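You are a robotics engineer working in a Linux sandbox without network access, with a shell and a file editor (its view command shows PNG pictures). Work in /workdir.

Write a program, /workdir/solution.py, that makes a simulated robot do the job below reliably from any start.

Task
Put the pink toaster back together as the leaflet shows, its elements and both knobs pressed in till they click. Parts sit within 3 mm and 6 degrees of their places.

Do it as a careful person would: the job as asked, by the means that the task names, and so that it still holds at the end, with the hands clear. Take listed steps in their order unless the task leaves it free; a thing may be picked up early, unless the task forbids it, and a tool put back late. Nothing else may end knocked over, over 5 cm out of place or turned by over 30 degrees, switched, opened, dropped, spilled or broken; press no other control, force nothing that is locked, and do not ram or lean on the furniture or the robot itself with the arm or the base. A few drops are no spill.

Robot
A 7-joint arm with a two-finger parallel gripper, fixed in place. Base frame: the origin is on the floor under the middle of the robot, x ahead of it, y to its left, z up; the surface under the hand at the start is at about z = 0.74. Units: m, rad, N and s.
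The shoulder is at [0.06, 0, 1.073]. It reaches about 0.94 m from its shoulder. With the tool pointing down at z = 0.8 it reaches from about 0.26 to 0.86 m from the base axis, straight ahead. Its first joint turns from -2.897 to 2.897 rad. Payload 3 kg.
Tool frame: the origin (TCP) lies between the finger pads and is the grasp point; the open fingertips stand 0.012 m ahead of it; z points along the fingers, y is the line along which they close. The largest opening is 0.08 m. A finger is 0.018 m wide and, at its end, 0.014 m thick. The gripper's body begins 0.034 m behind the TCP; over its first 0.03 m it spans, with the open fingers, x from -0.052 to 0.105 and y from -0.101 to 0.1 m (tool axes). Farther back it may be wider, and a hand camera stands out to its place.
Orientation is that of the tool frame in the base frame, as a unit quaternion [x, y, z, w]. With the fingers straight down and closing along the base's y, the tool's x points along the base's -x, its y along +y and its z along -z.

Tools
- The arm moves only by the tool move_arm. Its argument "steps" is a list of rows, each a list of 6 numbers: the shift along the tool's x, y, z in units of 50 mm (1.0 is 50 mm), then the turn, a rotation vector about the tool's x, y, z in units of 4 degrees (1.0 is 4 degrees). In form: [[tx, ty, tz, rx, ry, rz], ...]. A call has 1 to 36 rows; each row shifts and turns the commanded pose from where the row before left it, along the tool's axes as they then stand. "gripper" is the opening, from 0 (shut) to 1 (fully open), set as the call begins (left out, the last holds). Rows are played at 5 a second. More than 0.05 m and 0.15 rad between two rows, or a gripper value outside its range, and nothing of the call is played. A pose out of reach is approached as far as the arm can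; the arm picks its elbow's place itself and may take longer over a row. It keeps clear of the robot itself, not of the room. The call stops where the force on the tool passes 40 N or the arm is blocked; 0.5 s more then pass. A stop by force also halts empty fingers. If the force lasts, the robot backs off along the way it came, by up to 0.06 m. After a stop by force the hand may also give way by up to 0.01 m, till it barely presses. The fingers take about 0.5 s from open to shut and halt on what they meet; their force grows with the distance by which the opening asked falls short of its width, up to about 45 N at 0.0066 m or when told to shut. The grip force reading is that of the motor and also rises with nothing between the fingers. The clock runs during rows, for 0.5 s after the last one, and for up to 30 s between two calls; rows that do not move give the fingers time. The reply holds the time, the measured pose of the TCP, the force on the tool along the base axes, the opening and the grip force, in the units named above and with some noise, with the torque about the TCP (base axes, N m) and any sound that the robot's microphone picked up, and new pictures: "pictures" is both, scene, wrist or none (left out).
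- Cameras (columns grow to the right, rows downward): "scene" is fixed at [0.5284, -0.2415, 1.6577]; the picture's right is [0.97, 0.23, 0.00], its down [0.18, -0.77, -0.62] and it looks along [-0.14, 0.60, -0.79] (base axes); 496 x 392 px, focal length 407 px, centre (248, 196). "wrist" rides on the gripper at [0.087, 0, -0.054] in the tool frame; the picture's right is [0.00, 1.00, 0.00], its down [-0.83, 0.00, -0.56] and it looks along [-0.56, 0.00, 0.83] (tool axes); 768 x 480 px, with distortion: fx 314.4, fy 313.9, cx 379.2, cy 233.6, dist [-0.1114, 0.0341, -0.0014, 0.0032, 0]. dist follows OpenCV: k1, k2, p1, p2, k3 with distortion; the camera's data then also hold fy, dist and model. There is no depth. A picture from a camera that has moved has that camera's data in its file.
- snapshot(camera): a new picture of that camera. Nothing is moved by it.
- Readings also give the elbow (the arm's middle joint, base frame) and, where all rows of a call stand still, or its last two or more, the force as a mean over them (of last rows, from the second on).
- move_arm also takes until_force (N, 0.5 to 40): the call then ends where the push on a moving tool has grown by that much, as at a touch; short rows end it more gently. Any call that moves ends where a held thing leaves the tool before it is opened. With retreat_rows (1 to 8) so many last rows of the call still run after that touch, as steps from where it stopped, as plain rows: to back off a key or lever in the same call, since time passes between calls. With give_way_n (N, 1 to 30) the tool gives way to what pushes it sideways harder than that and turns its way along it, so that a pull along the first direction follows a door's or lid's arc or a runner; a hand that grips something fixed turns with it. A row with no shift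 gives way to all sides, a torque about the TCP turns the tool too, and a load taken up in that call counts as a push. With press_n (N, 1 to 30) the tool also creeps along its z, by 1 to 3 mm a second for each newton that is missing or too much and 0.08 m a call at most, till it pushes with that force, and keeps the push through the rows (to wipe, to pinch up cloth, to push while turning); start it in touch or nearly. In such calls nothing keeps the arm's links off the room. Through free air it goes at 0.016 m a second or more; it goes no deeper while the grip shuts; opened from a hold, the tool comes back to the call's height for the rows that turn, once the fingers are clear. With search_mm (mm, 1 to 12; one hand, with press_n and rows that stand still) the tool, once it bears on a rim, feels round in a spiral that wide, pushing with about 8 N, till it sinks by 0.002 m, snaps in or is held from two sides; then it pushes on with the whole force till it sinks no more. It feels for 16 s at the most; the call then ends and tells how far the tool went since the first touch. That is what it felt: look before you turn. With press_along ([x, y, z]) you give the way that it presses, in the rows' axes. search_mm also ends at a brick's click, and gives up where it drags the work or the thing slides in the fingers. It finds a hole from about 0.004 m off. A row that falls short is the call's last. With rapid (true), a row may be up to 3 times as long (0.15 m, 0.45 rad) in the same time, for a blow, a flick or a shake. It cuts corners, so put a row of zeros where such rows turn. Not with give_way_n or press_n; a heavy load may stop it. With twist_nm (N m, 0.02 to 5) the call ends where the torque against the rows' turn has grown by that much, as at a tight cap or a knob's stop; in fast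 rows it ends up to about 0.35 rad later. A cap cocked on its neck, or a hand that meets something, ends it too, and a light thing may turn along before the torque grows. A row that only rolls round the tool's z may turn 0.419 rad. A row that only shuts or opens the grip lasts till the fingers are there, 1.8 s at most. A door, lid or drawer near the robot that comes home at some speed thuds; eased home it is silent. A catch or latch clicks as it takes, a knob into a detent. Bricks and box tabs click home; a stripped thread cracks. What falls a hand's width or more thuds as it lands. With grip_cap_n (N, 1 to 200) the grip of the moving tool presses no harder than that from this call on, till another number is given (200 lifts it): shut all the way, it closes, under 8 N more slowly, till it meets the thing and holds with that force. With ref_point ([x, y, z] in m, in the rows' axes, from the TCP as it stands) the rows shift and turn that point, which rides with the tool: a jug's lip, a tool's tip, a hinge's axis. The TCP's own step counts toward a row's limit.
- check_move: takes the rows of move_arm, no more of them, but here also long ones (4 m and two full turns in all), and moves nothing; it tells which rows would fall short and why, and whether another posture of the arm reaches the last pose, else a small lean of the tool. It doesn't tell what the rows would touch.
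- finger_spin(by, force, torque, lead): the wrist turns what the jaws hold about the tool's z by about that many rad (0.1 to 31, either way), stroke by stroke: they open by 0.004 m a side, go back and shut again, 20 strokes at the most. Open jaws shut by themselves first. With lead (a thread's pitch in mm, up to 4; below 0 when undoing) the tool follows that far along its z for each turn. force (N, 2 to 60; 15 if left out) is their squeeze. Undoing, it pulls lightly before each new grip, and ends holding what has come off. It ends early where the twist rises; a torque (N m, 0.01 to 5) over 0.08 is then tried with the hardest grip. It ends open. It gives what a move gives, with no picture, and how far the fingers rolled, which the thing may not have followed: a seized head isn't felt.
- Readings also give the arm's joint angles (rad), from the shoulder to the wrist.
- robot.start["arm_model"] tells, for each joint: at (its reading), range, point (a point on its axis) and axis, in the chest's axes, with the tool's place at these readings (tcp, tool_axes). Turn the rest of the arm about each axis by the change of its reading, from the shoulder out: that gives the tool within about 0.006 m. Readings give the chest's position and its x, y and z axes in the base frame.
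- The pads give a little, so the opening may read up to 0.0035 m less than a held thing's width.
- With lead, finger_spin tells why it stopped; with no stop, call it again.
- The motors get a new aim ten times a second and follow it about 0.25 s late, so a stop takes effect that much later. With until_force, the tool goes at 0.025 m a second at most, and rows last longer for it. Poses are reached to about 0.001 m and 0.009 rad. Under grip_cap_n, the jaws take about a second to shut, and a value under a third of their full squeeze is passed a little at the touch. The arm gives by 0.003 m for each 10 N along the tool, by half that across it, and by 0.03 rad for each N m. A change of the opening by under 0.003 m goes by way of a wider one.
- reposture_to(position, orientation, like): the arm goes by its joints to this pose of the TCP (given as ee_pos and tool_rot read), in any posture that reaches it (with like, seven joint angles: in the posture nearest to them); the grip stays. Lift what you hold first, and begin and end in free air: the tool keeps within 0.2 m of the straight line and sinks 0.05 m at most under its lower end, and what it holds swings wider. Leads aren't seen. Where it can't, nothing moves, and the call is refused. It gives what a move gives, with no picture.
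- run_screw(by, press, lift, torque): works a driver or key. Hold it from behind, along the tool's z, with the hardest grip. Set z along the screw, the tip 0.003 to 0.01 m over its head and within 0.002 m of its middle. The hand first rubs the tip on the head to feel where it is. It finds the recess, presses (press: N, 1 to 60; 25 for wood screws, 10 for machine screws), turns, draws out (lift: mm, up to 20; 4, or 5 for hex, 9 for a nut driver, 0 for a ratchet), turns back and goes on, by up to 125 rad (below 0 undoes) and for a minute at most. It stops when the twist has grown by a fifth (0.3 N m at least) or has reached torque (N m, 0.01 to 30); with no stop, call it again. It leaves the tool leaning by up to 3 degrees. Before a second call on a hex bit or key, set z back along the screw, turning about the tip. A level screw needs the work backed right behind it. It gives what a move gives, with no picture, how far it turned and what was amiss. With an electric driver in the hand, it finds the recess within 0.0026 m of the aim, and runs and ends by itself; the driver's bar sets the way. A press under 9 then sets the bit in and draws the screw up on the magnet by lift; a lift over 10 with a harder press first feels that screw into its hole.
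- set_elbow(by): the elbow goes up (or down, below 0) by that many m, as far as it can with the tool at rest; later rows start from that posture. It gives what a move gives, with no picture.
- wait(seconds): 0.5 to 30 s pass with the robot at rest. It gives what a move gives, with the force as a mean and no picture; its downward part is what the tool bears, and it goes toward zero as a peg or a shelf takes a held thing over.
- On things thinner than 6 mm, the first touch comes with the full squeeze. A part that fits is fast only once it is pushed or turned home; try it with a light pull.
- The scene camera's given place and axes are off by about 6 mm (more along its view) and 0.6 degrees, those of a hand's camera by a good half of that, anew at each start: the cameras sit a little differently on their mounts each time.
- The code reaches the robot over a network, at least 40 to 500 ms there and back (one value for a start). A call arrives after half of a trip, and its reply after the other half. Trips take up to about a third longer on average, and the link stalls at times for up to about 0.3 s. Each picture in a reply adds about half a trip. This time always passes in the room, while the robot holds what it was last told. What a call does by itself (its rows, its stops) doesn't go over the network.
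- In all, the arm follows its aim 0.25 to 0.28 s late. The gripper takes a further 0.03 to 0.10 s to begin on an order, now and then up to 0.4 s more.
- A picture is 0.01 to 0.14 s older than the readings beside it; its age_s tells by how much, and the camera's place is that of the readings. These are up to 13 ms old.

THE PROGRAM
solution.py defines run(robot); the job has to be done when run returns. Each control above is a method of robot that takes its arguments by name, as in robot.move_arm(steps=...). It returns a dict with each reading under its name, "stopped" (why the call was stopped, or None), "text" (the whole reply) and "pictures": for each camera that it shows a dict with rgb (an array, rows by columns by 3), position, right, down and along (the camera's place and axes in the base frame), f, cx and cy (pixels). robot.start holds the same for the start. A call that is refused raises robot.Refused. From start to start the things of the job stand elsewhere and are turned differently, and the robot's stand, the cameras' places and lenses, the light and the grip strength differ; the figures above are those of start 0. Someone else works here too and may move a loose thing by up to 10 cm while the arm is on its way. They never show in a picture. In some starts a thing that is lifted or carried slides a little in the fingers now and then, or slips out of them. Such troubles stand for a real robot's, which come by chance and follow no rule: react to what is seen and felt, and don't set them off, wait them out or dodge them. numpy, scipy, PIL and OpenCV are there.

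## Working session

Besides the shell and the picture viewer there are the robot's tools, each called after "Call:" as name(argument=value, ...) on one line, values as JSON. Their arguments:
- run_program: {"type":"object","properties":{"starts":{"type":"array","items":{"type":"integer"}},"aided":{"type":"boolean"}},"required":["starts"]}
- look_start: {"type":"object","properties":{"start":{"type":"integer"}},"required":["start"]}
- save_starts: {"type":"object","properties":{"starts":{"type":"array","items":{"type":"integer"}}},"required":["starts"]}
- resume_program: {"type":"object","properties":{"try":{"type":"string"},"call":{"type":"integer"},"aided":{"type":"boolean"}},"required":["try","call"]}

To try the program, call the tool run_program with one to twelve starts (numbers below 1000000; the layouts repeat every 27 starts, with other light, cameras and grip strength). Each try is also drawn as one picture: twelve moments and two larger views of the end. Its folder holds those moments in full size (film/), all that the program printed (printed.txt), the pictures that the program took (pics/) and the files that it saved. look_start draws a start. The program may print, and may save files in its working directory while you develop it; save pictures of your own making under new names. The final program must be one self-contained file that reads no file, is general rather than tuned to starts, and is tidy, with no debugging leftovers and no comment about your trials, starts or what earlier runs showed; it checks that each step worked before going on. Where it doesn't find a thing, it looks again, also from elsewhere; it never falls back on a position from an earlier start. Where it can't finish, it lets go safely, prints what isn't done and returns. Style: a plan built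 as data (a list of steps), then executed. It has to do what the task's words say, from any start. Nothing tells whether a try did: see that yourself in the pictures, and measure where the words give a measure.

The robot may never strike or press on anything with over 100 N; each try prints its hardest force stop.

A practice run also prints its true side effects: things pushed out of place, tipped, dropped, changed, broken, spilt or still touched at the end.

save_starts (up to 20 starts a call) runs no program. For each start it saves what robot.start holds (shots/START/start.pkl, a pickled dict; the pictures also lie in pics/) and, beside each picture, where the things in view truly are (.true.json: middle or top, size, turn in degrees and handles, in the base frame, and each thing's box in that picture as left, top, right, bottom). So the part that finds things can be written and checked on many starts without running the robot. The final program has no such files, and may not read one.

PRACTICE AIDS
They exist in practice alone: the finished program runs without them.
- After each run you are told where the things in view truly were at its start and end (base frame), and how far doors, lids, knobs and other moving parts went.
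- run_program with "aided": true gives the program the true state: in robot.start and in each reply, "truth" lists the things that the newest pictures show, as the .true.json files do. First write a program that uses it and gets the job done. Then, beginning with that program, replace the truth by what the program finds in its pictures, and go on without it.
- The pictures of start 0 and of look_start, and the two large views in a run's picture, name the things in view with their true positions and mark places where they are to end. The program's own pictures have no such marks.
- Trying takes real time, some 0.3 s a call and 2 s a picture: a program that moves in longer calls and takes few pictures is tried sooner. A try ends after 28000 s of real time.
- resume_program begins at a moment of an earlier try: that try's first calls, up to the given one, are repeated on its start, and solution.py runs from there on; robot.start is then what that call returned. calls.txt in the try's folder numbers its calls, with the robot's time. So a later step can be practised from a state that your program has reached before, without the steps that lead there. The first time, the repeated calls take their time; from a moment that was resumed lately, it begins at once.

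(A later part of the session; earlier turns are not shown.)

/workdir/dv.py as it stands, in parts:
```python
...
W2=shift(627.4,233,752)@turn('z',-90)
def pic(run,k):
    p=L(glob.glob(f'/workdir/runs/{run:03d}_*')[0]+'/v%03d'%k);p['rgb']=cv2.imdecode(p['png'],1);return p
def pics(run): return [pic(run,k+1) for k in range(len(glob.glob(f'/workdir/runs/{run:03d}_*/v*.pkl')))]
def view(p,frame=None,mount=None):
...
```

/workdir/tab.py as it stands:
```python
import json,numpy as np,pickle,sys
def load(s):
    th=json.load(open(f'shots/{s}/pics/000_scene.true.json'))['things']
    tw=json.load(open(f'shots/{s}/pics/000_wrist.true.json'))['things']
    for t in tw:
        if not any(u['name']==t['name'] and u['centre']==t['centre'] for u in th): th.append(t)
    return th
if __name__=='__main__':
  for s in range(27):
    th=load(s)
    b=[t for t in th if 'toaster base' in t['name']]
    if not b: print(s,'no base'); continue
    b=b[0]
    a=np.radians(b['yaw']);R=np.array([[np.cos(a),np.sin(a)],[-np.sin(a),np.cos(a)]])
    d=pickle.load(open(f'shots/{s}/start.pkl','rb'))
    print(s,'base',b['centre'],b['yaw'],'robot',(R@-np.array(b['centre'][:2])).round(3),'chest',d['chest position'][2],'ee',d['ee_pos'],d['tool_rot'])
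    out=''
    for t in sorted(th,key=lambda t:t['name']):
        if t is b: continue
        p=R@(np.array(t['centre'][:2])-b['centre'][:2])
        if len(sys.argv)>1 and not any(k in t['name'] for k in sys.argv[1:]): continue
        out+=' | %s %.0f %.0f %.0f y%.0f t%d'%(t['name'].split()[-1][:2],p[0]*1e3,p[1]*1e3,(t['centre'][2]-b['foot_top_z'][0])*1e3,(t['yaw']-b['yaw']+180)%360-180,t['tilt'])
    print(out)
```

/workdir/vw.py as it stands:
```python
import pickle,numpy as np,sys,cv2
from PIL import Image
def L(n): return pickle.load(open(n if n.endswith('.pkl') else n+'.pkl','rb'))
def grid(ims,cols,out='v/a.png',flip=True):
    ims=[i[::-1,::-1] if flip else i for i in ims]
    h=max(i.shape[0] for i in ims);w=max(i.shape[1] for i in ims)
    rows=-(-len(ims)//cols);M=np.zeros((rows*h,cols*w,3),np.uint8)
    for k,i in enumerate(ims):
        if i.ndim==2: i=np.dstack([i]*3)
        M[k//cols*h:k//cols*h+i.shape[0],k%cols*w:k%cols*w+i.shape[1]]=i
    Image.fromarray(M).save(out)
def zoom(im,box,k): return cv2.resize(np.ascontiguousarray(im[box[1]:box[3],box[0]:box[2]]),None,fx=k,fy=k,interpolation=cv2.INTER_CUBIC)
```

Call:
run_program(starts=[27,55,87,122,151,181,211,225], aided=true)

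```text
start 27: the program ran to its end; ended at 73 s after 42 calls; force stops 0; side effects: none; picture: runs/012_start27/film.png
truly, at the start (base frame, m): copper spring middle [0.284, 0.753, 0.755], turned 110.0 degrees; copper spring middle [0.214, 0.562, 0.767], turned 152.0 degrees; bread carriage middle [0.5, 0.172, 0.773], turned -45.0 degrees; wire guard middle [0.619, 0.251, 0.79], turned 45.0 degrees; wire guard middle [0.727, 0.146, 0.778], turned 78.0 degrees; pink toaster shell middle [0.168, 0.727, 0.817], turned -45.0 degrees; crumb tray middle [0.055, 0.645, 0.762], turned 45.0 degrees; heating element middle [0.511, 0.359, 0.801], turned 45.0 degrees; heating element middle [0.541, 0.329, 0.801], turned 45.0 degrees; heating element middle [0.572, 0.298, 0.801], turned 45.0 degrees; red lever knob middle [0.331, 0.705, 0.753], turned -19.0 degrees; cream dial middle [0.212, 0.411, 0.761], turned 27.0 degrees; toaster base middle [0.38, 0.497, 0.81], turned -45.0 degrees; toaster parts board middle [0.344, 0.45, 0.754], turned -45.0 degrees
truly, at the end (base frame, m): copper spring middle [0.214, 0.562, 0.767], turned 152.0 degrees; bread carriage middle [0.5, 0.172, 0.773], turned -45.0 degrees; wire guard middle [0.619, 0.251, 0.79], turned 45.0 degrees; wire guard middle [0.727, 0.146, 0.778], turned 78.0 degrees; pink toaster shell middle [0.168, 0.727, 0.817], turned -45.0 degrees; crumb tray middle [0.055, 0.645, 0.762], turned 45.0 degrees; heating element middle [0.511, 0.359, 0.801], turned 45.0 degrees; heating element middle [0.541, 0.329, 0.801], turned 45.0 degrees; heating element middle [0.572, 0.298, 0.801], turned 45.0 degrees; cream dial middle [0.212, 0.411, 0.761], turned 27.0 degrees; toaster leaflet middle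 [0.742, 0.41, 0.873], turned -45.0 degrees; cooling rack middle [0.99, -0.142, 0.923], turned 135.0 degrees

start 55: the program ran to its end; ended at 63 s after 42 calls; force stops 0; side effects: none; picture: runs/012_start55/film.png
truly, at the start (base frame, m): copper spring middle [0.134, 0.513, 0.767], turned 160.0 degrees; bread carriage middle [0.429, 0.242, 0.773], turned -45.0 degrees; wire guard middle [0.548, 0.322, 0.79], turned 45.0 degrees; wire guard middle [0.669, 0.194, 0.753], turned -68.0 degrees; pink toaster shell middle [0.098, 0.798, 0.817], turned -45.0 degrees; crumb tray middle [-0.015, 0.716, 0.762], turned 45.0 degrees; heating element middle [0.44, 0.43, 0.801], turned 45.0 degrees; heating element middle [0.47, 0.399, 0.801], turned 45.0 degrees; heating element middle [0.501, 0.369, 0.801], turned 45.0 degrees; red lever knob middle [0.168, 0.459, 0.762], turned 179.0 degrees; toaster parts board middle [0.274, 0.521, 0.754], turned -45.0 degrees; toaster leaflet middle [0.672, 0.48, 0.873], turned -45.0 degrees; toaster base middle [0.309, 0.567, 0.81], turned -45.0 degrees
truly, at the end (base frame, m): copper spring middle [0.134, 0.513, 0.767], turned 160.0 degrees; bread carriage middle [0.429, 0.242, 0.773], turned -45.0 degrees; wire guard middle [0.548, 0.322, 0.79], turned 45.0 degrees; wire guard middle [0.669, 0.194, 0.753], turned -68.0 degrees; pink toaster shell middle [0.098, 0.798, 0.817], turned -45.0 degrees; crumb tray middle [-0.015, 0.716, 0.762], turned 45.0 degrees; heating element middle [0.44, 0.43, 0.801], turned 45.0 degrees; heating element middle [0.47, 0.399, 0.801], turned 45.0 degrees; heating element middle [0.501, 0.369, 0.801], turned 45.0 degrees; red lever knob middle [0.168, 0.459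, 0.762], turned 179.0 degrees; cream dial middle [0.294, 0.731, 0.749], turned 36.0 degrees; toaster leaflet middle [0.672, 0.48, 0.873], turned -45.0 degrees; goods board middle [0.623, 0.276, 0.526], turned -45.0 degrees
truly, parts that move: pink mailer front wall turns from 90 (shut) to 0 (open) degrees: -0.5 at the start, -0.5 to -0.5 on the way, -0.5 at the end; pink mailer left front ear turns from 90 (shut) to 0 (open) degrees: -0.1 at the start, -0.1 to -0.1 on the way, -0.1 at the end; pink mailer right front ear turns from 90 (shut) to 0 (open) degrees: -0.3 at the start, -0.3 to -0.3 on the way, -0.3 at the end

start 87: the program ran to its end; ended at 64 s after 42 calls; force stops 0; side effects: none; picture: runs/012_start87/film.png
truly, at the start (base frame, m): copper spring middle [0.42, 0.352, 0.767], turned 40.0 degrees; bread carriage middle [0.475, -0.082, 0.773], turned -90.0 degrees; wire guard middle [0.615, -0.11, 0.79], turned 0.0 degrees; wire guard middle [0.615, -0.18, 0.79], turned 0.0 degrees; pink toaster shell middle [0.633, 0.545, 0.817], turned -90.0 degrees; crumb tray middle [0.495, 0.567, 0.762], turned 0.0 degrees; heating element middle [0.615, 0.043, 0.801], turned 0.0 degrees; heating element middle [0.615, 0.0, 0.801], turned 0.0 degrees; heating element middle [0.615, -0.043, 0.801], turned 0.0 degrees; red lever knob middle [0.429, 0.41, 0.762], turned 25.0 degrees; cream dial middle [0.527, 0.4, 0.761], turned -90.0 degrees; toaster leaflet middle [0.815, -0.085, 0.873], turned -90.0 degrees; toaster parts board middle [0.562, 0.225, 0.754], turned -90.0 degrees; toaster base middle [0.62, 0.233, 0.81], turned -90.0 degrees
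truly, at the end (base frame, m): copper spring middle [0.42, 0.352, 0.767], turned 40.0 degrees; bread carriage middle [0.475, -0.082, 0.773], turned -90.0 degrees; wire guard middle [0.615, -0.11, 0.79], turned 0.0 degrees; wire guard middle [0.615, -0.18, 0.79], turned 0.0 degrees; pink toaster shell middle [0.633, 0.545, 0.817], turned -90.0 degrees; crumb tray middle [0.495, 0.567, 0.762], turned 0.0 degrees; heating element middle [0.615, 0.043, 0.801], turned 0.0 degrees; heating element middle [0.615, 0.0, 0.801], turned 0.0 degrees; heating element middle [0.615, -0.043, 0.801], turned 0.0 degrees; red lever knob middle [0.429, 0.41, 0.762], turned 25.0 degrees; cream dial middle [0.527, 0.4, 0.761], turned -90.0 degrees; toaster leaflet middle [0.815, -0.085, 0.873], turned -90.0 degrees; cooling rack middle [0.6, -0.65, 0.923], turned 90.0 degrees

start 122: the program ran to its end; ended at 70 s after 42 calls; force stops 0; side effects: none; picture: runs/012_start122/film.png
truly, at the start (base frame, m): copper spring middle [0.205, 0.602, 0.767], turned 166.0 degrees; bread carriage middle [0.571, 0.242, 0.773], turned -45.0 degrees; wire guard middle [0.799, 0.201, 0.778], turned -174.0 degrees; wire guard middle [0.739, 0.272, 0.79], turned 45.0 degrees; pink toaster shell middle [0.239, 0.798, 0.817], turned -45.0 degrees; crumb tray middle [0.126, 0.716, 0.762], turned 45.0 degrees; heating element middle [0.582, 0.43, 0.801], turned 45.0 degrees; heating element middle [0.612, 0.399, 0.801], turned 45.0 degrees; heating element middle [0.642, 0.369, 0.801], turned 45.0 degrees; red lever knob middle [0.347, 0.411, 0.762], turned -148.0 degrees; cream dial middle [0.149, 0.589, 0.761], turned 47.0 degrees
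truly, at the end (base frame, m): copper spring middle [0.205, 0.602, 0.767], turned 166.0 degrees; bread carriage middle [0.571, 0.242, 0.773], turned -45.0 degrees; wire guard middle [0.799, 0.201, 0.778], turned -174.0 degrees; wire guard middle [0.739, 0.272, 0.79], turned 45.0 degrees; pink toaster shell middle [0.239, 0.798, 0.817], turned -45.0 degrees; crumb tray middle [0.126, 0.716, 0.762], turned 45.0 degrees; heating element middle [0.582, 0.43, 0.801], turned 45.0 degrees; heating element middle [0.612, 0.399, 0.801], turned 45.0 degrees; heating element middle [0.642, 0.369, 0.801], turned 45.0 degrees; red lever knob middle [0.347, 0.411, 0.762], turned -148.0 degrees; cream dial middle [0.149, 0.589, 0.761], turned 47.0 degrees; toaster leaflet middle [0.813, 0.48, 0.873], turned -45.0 degrees; cooling rack middle [1.061, -0.071, 0.923], turned 135.0 degrees; top dresser drawer middle [1.057, -0.145, 0.779], slid to 0.0 (shut 0.0, open 0.475)
truly, parts that move: top dresser drawer slides from 0 (shut) to 475 (open) mm: 0 at the start, 0 to 0 on the way, 0 at the end

start 151: the program ran to its end; ended at 100 s after 58 calls; force stops 0; side effects: none; picture: runs/012_start151/film.png
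truly, at the start (base frame, m): copper spring middle [0.349, 0.672, 0.755], turned -87.0 degrees; bread carriage middle [0.429, 0.242, 0.773], turned -45.0 degrees; wire guard middle [0.548, 0.322, 0.79], turned 45.0 degrees; wire guard middle [0.659, 0.201, 0.784], turned -39.0 degrees; pink toaster shell middle [0.098, 0.798, 0.817], turned -45.0 degrees; crumb tray middle [-0.015, 0.716, 0.762], turned 45.0 degrees; heating element middle [0.44, 0.43, 0.801], turned 45.0 degrees; heating element middle [0.47, 0.399, 0.801], turned 45.0 degrees; heating element middle [0.501, 0.369, 0.801], turned 45.0 degrees; red lever knob middle [0.18, 0.457, 0.762], turned -154.0 degrees; cream dial middle [0.139, 0.643, 0.761], turned 133.0 degrees; toaster leaflet middle [0.672, 0.48, 0.873], turned -45.0 degrees; toaster parts board middle [0.274, 0.521, 0.754], turned -45.0 degrees; toaster base middle [0.309, 0.567, 0.81], turned -45.0 degrees
truly, at the end (base frame, m): copper spring middle [0.18, 0.666, 0.767], turned -139.0 degrees; bread carriage middle [0.429, 0.242, 0.773], turned -45.0 degrees; wire guard middle [0.548, 0.322, 0.79], turned 45.0 degrees; wire guard middle [0.659, 0.201, 0.784], turned -39.0 degrees; pink toaster shell middle [0.098, 0.798, 0.817], turned -45.0 degrees; crumb tray middle [-0.015, 0.716, 0.762], turned 45.0 degrees; heating element middle [0.438, 0.432, 0.801], turned 45.0 degrees; heating element middle [0.468, 0.401, 0.801], turned 45.0 degrees; heating element middle [0.499, 0.371, 0.801], turned 45.0 degrees; red lever knob middle [0.18, 0.457, 0.762], turned -154.0 degrees; cream dial middle [0.139, 0.643, 0.761], turned 133.0 degrees; toaster parts board middle [0.274, 0.521, 0.754], turned -45.0 degrees; toaster base middle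 [0.309, 0.567, 0.81], turned -45.0 degrees; pink mailer front wall middle [0.291, 0.455, 0.522], turned to -0.0 degrees (shut 90.0, open 0.0); pink mailer left front ear middle [0.215, 0.531, 0.522], turned to 0.0 degrees (shut 90.0, open 0.0); pink mailer right front ear middle [0.368, 0.379, 0.522], turned to -0.1 degrees (shut 90.0, open 0.0)
truly, parts that move: pink mailer left front ear turns from 90 (shut) to 0 (open) degrees: 0 at the start, 0 to 0 on the way, 0 at the end; pink mailer right front ear turns from 90 (shut) to 0 (open) degrees: -0.1 at the start, -0.1 to -0.1 on the way, -0.1 at the end; pink mailer front wall turns from 90 (shut) to 0 (open) degrees: -0 at the start, -0 to -0 on the way, -0 at the end

start 181: the program ran to its end; ended at 61 s after 42 calls; force stops 0; side effects: none; picture: runs/012_start181/film.png
truly, at the start (base frame, m): copper spring middle [0.121, 0.496, 0.767], turned -43.0 degrees; copper spring middle [0.207, 0.622, 0.767], turned 45.0 degrees; bread carriage middle [0.465, 0.207, 0.773], turned -45.0 degrees; wire guard middle [0.583, 0.286, 0.79], turned 45.0 degrees; wire guard middle [0.704, 0.167, 0.778], turned 132.0 degrees; pink toaster shell middle [0.133, 0.762, 0.817], turned -45.0 degrees; crumb tray middle [0.02, 0.68, 0.762], turned 45.0 degrees; heating element middle [0.475, 0.394, 0.801], turned 45.0 degrees; heating element middle [0.506, 0.364, 0.801], turned 45.0 degrees; heating element middle [0.536, 0.334, 0.801], turned 45.0 degrees; red lever knob middle [0.212, 0.815, 0.75], turned -116.0 degrees; cream dial middle [0.191, 0.444, 0.761], turned 32.0 degrees
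truly, at the end (base frame, m): copper spring middle [0.207, 0.622, 0.767], turned 45.0 degrees; bread carriage middle [0.465, 0.207, 0.773], turned -45.0 degrees; wire guard middle [0.583, 0.286, 0.79], turned 45.0 degrees; wire guard middle [0.704, 0.167, 0.778], turned 132.0 degrees; pink toaster shell middle [0.133, 0.762, 0.817], turned -45.0 degrees; crumb tray middle [0.02, 0.68, 0.762], turned 45.0 degrees; heating element middle [0.475, 0.394, 0.801], turned 45.0 degrees; heating element middle [0.506, 0.364, 0.801], turned 45.0 degrees; heating element middle [0.536, 0.334, 0.801], turned 45.0 degrees; red lever knob middle [0.212, 0.815, 0.75], turned -116.0 degrees; cream dial middle [0.191, 0.444, 0.761], turned 32.0 degrees; cooling rack middle [0.955, -0.106, 0.923], turned 135.0 degrees; toaster leaflet middle [0.705, 0.454, 0.873], turned -44.0 degrees
truly, parts that move: pink mailer front wall turns from 90 (shut) to 0 (open) degrees: -0.1 at the start, -0.1 to -0.1 on the way, -0.1 at the end

start 211: the program ran to its end; ended at 75 s after 42 calls; force stops 0; side effects: none; picture: runs/012_start211/film.png
truly, at the start (base frame, m): copper spring middle [0.365, 0.41, 0.767], turned -90.0 degrees; copper spring middle [0.621, 0.302, 0.755], turned 126.0 degrees; bread carriage middle [0.375, -0.132, 0.773], turned -90.0 degrees; wire guard middle [0.515, -0.16, 0.79], turned 0.0 degrees; wire guard middle [0.421, -0.329, 0.753], turned -32.0 degrees; pink toaster shell middle [0.647, 0.498, 0.813], turned 92.0 degrees; crumb tray middle [0.395, 0.517, 0.762], turned 0.0 degrees; heating element middle [0.515, -0.007, 0.801], turned 0.0 degrees; heating element middle [0.515, -0.05, 0.801], turned 0.0 degrees; heating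 element middle [0.515, -0.093, 0.801], turned 0.0 degrees; red lever knob middle [0.333, 0.297, 0.762], turned -40.0 degrees; cream dial middle [0.365, 0.368, 0.761], turned -87.0 degrees; toaster base middle [0.52, 0.183, 0.81], turned -90.0 degrees; toaster leaflet middle [0.715, -0.135, 0.873], turned -90.0 degrees; toaster parts board middle [0.462, 0.175, 0.754], turned -90.0 degrees
truly, at the end (base frame, m): copper spring middle [0.621, 0.302, 0.755], turned 126.0 degrees; bread carriage middle [0.375, -0.132, 0.773], turned -90.0 degrees; wire guard middle [0.515, -0.16, 0.79], turned 0.0 degrees; wire guard middle [0.421, -0.329, 0.753], turned -32.0 degrees; pink toaster shell middle [0.647, 0.498, 0.813], turned 92.0 degrees; heating element middle [0.515, -0.05, 0.801], turned 0.0 degrees; heating element middle [0.515, -0.093, 0.801], turned 0.0 degrees; toaster leaflet middle [0.715, -0.135, 0.873], turned -90.0 degrees; cooling rack middle [0.5, -0.7, 0.923], turned 90.0 degrees

start 225: the program ran to its end; ended at 63 s after 42 calls; force stops 0; side effects: none; picture: runs/012_start225/film.png
truly, at the start (base frame, m): copper spring middle [0.283, 0.478, 0.767], turned -43.0 degrees; copper spring middle [0.302, 0.455, 0.767], turned -150.0 degrees; bread carriage middle [0.5, 0.313, 0.773], turned -45.0 degrees; wire guard middle [0.619, 0.392, 0.79], turned 45.0 degrees; wire guard middle [0.682, 0.24, 0.778], turned -139.0 degrees; pink toaster shell middle [0.168, 0.868, 0.817], turned -45.0 degrees; crumb tray middle [0.055, 0.786, 0.762], turned 45.0 degrees; heating element middle [0.511, 0.5, 0.801], turned 45.0 degrees; heating element middle [0.541, 0.47, 0.801], turned 45.0 degrees; heating element middle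 [0.572, 0.44, 0.801], turned 45.0 degrees; red lever knob middle [0.206, 0.538, 0.762], turned 60.0 degrees; cream dial middle [0.196, 0.691, 0.761], turned -45.0 degrees
truly, at the end (base frame, m): copper spring middle [0.283, 0.478, 0.767], turned -43.0 degrees; copper spring middle [0.302, 0.455, 0.767], turned -150.0 degrees; bread carriage middle [0.5, 0.313, 0.773], turned -45.0 degrees; wire guard middle [0.619, 0.392, 0.79], turned 45.0 degrees; wire guard middle [0.682, 0.24, 0.778], turned -139.0 degrees; pink toaster shell middle [0.168, 0.868, 0.817], turned -45.0 degrees; heating element middle [0.511, 0.5, 0.801], turned 45.0 degrees; heating element middle [0.541, 0.47, 0.801], turned 45.0 degrees; heating element middle [0.572, 0.44, 0.801], turned 45.0 degrees; red lever knob middle [0.206, 0.538, 0.762], turned 60.0 degrees; toaster leaflet middle [0.742, 0.551, 0.873], turned -45.0 degrees; cooling rack middle [0.99, 0.0, 0.923], turned 135.0 degrees
truly, parts that move: pink mailer left front ear turns from 90 (shut) to 0 (open) degrees: -0 at the start, -0 to -0 on the way, -0 at the end
```

```bash
cd /workdir; grep -h "CAL\|^frame\|^scene\|reach False\| run " runs/01[2-9]*/log.txt | cut -c1-170
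```

```text
scene [461.5 590.5 752.6] [-44.3 0.1 0.1] 0.7007993971675256
CAL [ 8.2 -16.8 0.5] [-0.8 -0.2 -0. ] [ 1.1 1.6 -2.9] [-0. 0.1 -0.4] 0.7963797613312813
frame [455.7 572.7 752.5] [-45.1 0. 0. ] [(([ 0.8, -7.4, 57.5]), 0, 0)] [(([-334.2, -132.4, 9.5]), 90, 0)]
reach False
scene [311.2 580.7 752.4] [-45.3 0.6 0.1] 0.5619275901453559
CAL [ 6.4 -4.1 -0.4] [ 0.3 0.2 -0. ] [-2.1 -2.4 1.7] [-0.1 0.2 -0. ] 0.7906510605780408
frame [312.8 573.3 751.6] [-45. 0. 0.] [(([ 1.8, -7.1, 58.4]), 0, 0)] [(([-332.7, -130.8, 10.4]), 90, 0)]
reach False
reach False
44 t70 run [ 24.8 -188.7 24.4] h10 l-42 e [ 4.8 1.3 -1.6] [-0.1 -0. 0.4] F [-0.6 0.4 -0.1] w0.3
45 t73 run [ 25. -188.5 15.5] h10 l-42 e [ 5. 1.5 24.5] [-0.1 -0. 0.4] F [-0.2 -0.8 0.4] w0.3 stopped in row 11: TOUCH
46 t74 run [ 19.3 -190.4 57.3] h10 l-42 e [-0.7 -0.4 1.3] [ 0.1 -0.2 -0.4] F [-0.3 -0.7 -0.6] w0.3
48 t77 run [ 18.3 -191.1 32. ] h10 l-52 e [-1.7 -1.1 -0. ] [-0.1 -0.1 -0. ] F [ 0.6 0.1 -0.9] w0.3
49 t82 run [ 19.5 -189.3 15. ] h10 l-52 e [-0.5 0.7 18. ] [-0.1 -0.1 -0. ] F [-0.6 0.7 0.9] w0.3 stopped in row 19: TOUCH
50 t83 run [ 19.3 -190.8 60.7] h10 l-52 e [-0.7 -0.8 -1.3] [ 0.2 0.3 -0.1] F [ 0.3 1.3 -0.4] w0.3
52 t86 run [ 19.9 -189.7 44.6] h10 l-65 e [-0.1 0.3 -0.4] [0. 0.1 0. ] F [ 0.2 0.1 -0.1] w0.3
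53 t90 run [ 20.9 -190.2 28.5] h10 l-65 e [ 0.9 -0.2 18.5] [ 0. -0. -0.1] F [-0.3 0. 1.4] w0.3 stopped in row 16: TOUCH
54 t91 run [ 21.6 -191. 74.5] h10 l-65 e [ 1.6 -1. -0.5] [ 0.1 -0.1 -0.1] F [0.1 0.6 0.6] w0.3
56 t94 run [ 19.4 -189.9 59.6] h10 l-78 e [-0.6 0.1 -0.4] [0. 0. 0.3] F [ 0.4 -0.2 -0.4] w0.3
57 t98 run [ 20.5 -190. 41.9] h10 l-78 e [ 0.5 -0. 16.9] [-0.1 -0.1 0.1] F [-0.9 -0.5 0.5] w0.3 stopped in row 19: TOUCH
58 t100 run [ 19.1 -189.5 90.4] h10 l-78 e [-0.9 0.5 0.4] [ 0.3 0.1 -0.1] F [0.5 0.5 0.1] w0.3
scene [346.8 522. 752.2] [-44.9 0.2 -0.1] 0.6872140687406978
CAL [-9.6 12.9 -0.6] [-0. 0.1 -0. ] [1.5 4.4 3.3] [-0.1 0.3 0.1] 0.847169928944785
frame [349. 538. 751.4] [-45. 0. 0.] [(([ 1.3, -7.1, 58.6]), 0, 0)] [(([-333.2, -132.1, 10.6]), 90, 0)]
reach False
scene [513.8 170.4 752.1] [-89.4 0. -0.1] 0.5195015227915419
CAL [-13.3 13. -0.1] [-0.5 0. -0.1] [-3.4 1.2 -1.8] [-0.4 0. 0.2] 0.7814197708916021
frame [526.7 183.8 751.9] [-90. 0. 0.] [(([ 0.8, -6.7, 58.1]), 0, 0)] [(([-333.2, -131.6, 10.1]), 90, 0)]
scene [380.9 643.4 752.5] [-45.1 0.3 0.1] 0.6596329635013432
CAL [ 2.7 2.6 -0.3] [0. 0. 0.1] [-1.3 0.7 1. ] [ 0.3 0.1 -0. ] 0.8314340034507186
frame [384.6 643.3 751.7] [-45.1 0. 0. ] [(([ 0.5, -7. , 58.3]), 0, 0)] [(([-333.7, -132.8, 10.3]), 90, 0)]
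reach False
scene [401. 495.6 752.2] [-45.1 0.2 0.1] 0.5714019253588718
CAL [-16.7 -7.6 -0.4] [ 0.1 0. -0.1] [ 0.9 -0.3 2.4] [0. 0.1 0. ] 0.8031003115843727
frame [383.9 502. 751.6] [-45. 0. 0.] [(([ 0.8, -6.3, 58.4]), 0, 0)] [(([-333.7, -131.3, 10.4]), 90, 0)]
reach False
scene [315.1 573.2 751.9] [-45.5 0. -0. ] 0.45919158170449953
CAL [-0.3 -1.3 -0.3] [ 0.4 -0.1 -0.3] [ 1.9 0.3 -5.9] [0.1 0.2 0.2] 0.8488314462514692
frame [313.9 572.5 751.7] [-45.1 0. 0. ] [(([ 0.4, -7.4, 58.3]), 0, 0)] [(([-333.9, -131.7, 10.3]), 90, 0)]
reach False
reach False
scene [616.8 260.3 752.6] [-90. -0.2 0.2] 0.6003209969442754
CAL [27.2 9.8 -0.3] [-0. 0.1 -0.1] [ 0.6 -0.3 -3.8] [-0.1 0.3 0.3] 0.8114076505893112
frame [626.6 233.1 751.7] [-90. 0. 0.] [(([ 0.1, -6.6, 58.3]), 0, 0)] [(([-333.8, -131.7, 10.3]), 90, 0)]
reach False
```

```bash
cd /workdir
python3 - <<'E'
s=open('dv.py').read()
s=s.replace("""def pic(run,k):
    p=L(glob.glob(f'/workdir/runs/{run:03d}_*')[0]+'/v%03d'%k);""","""def folder(run): return sorted(glob.glob(f'/workdir/runs/*_start{run}' if isinstance(run,int) else f'/workdir/runs/{run}*'))[-1]
def pic(run,k):
    p=L(folder(run)+'/v%03d'%k);""").replace("glob.glob(f'/workdir/runs/{run:03d}_*/v*.pkl')","glob.glob(folder(run)+'/v*.pkl')")
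open('dv.py','w').write(s)
E
python3 -c "
from dv import *
grid([pic(27,k)['rgb'] for k in (7,8,9,10,11,13,14,15)],2)"
```

```text
(no output)
```

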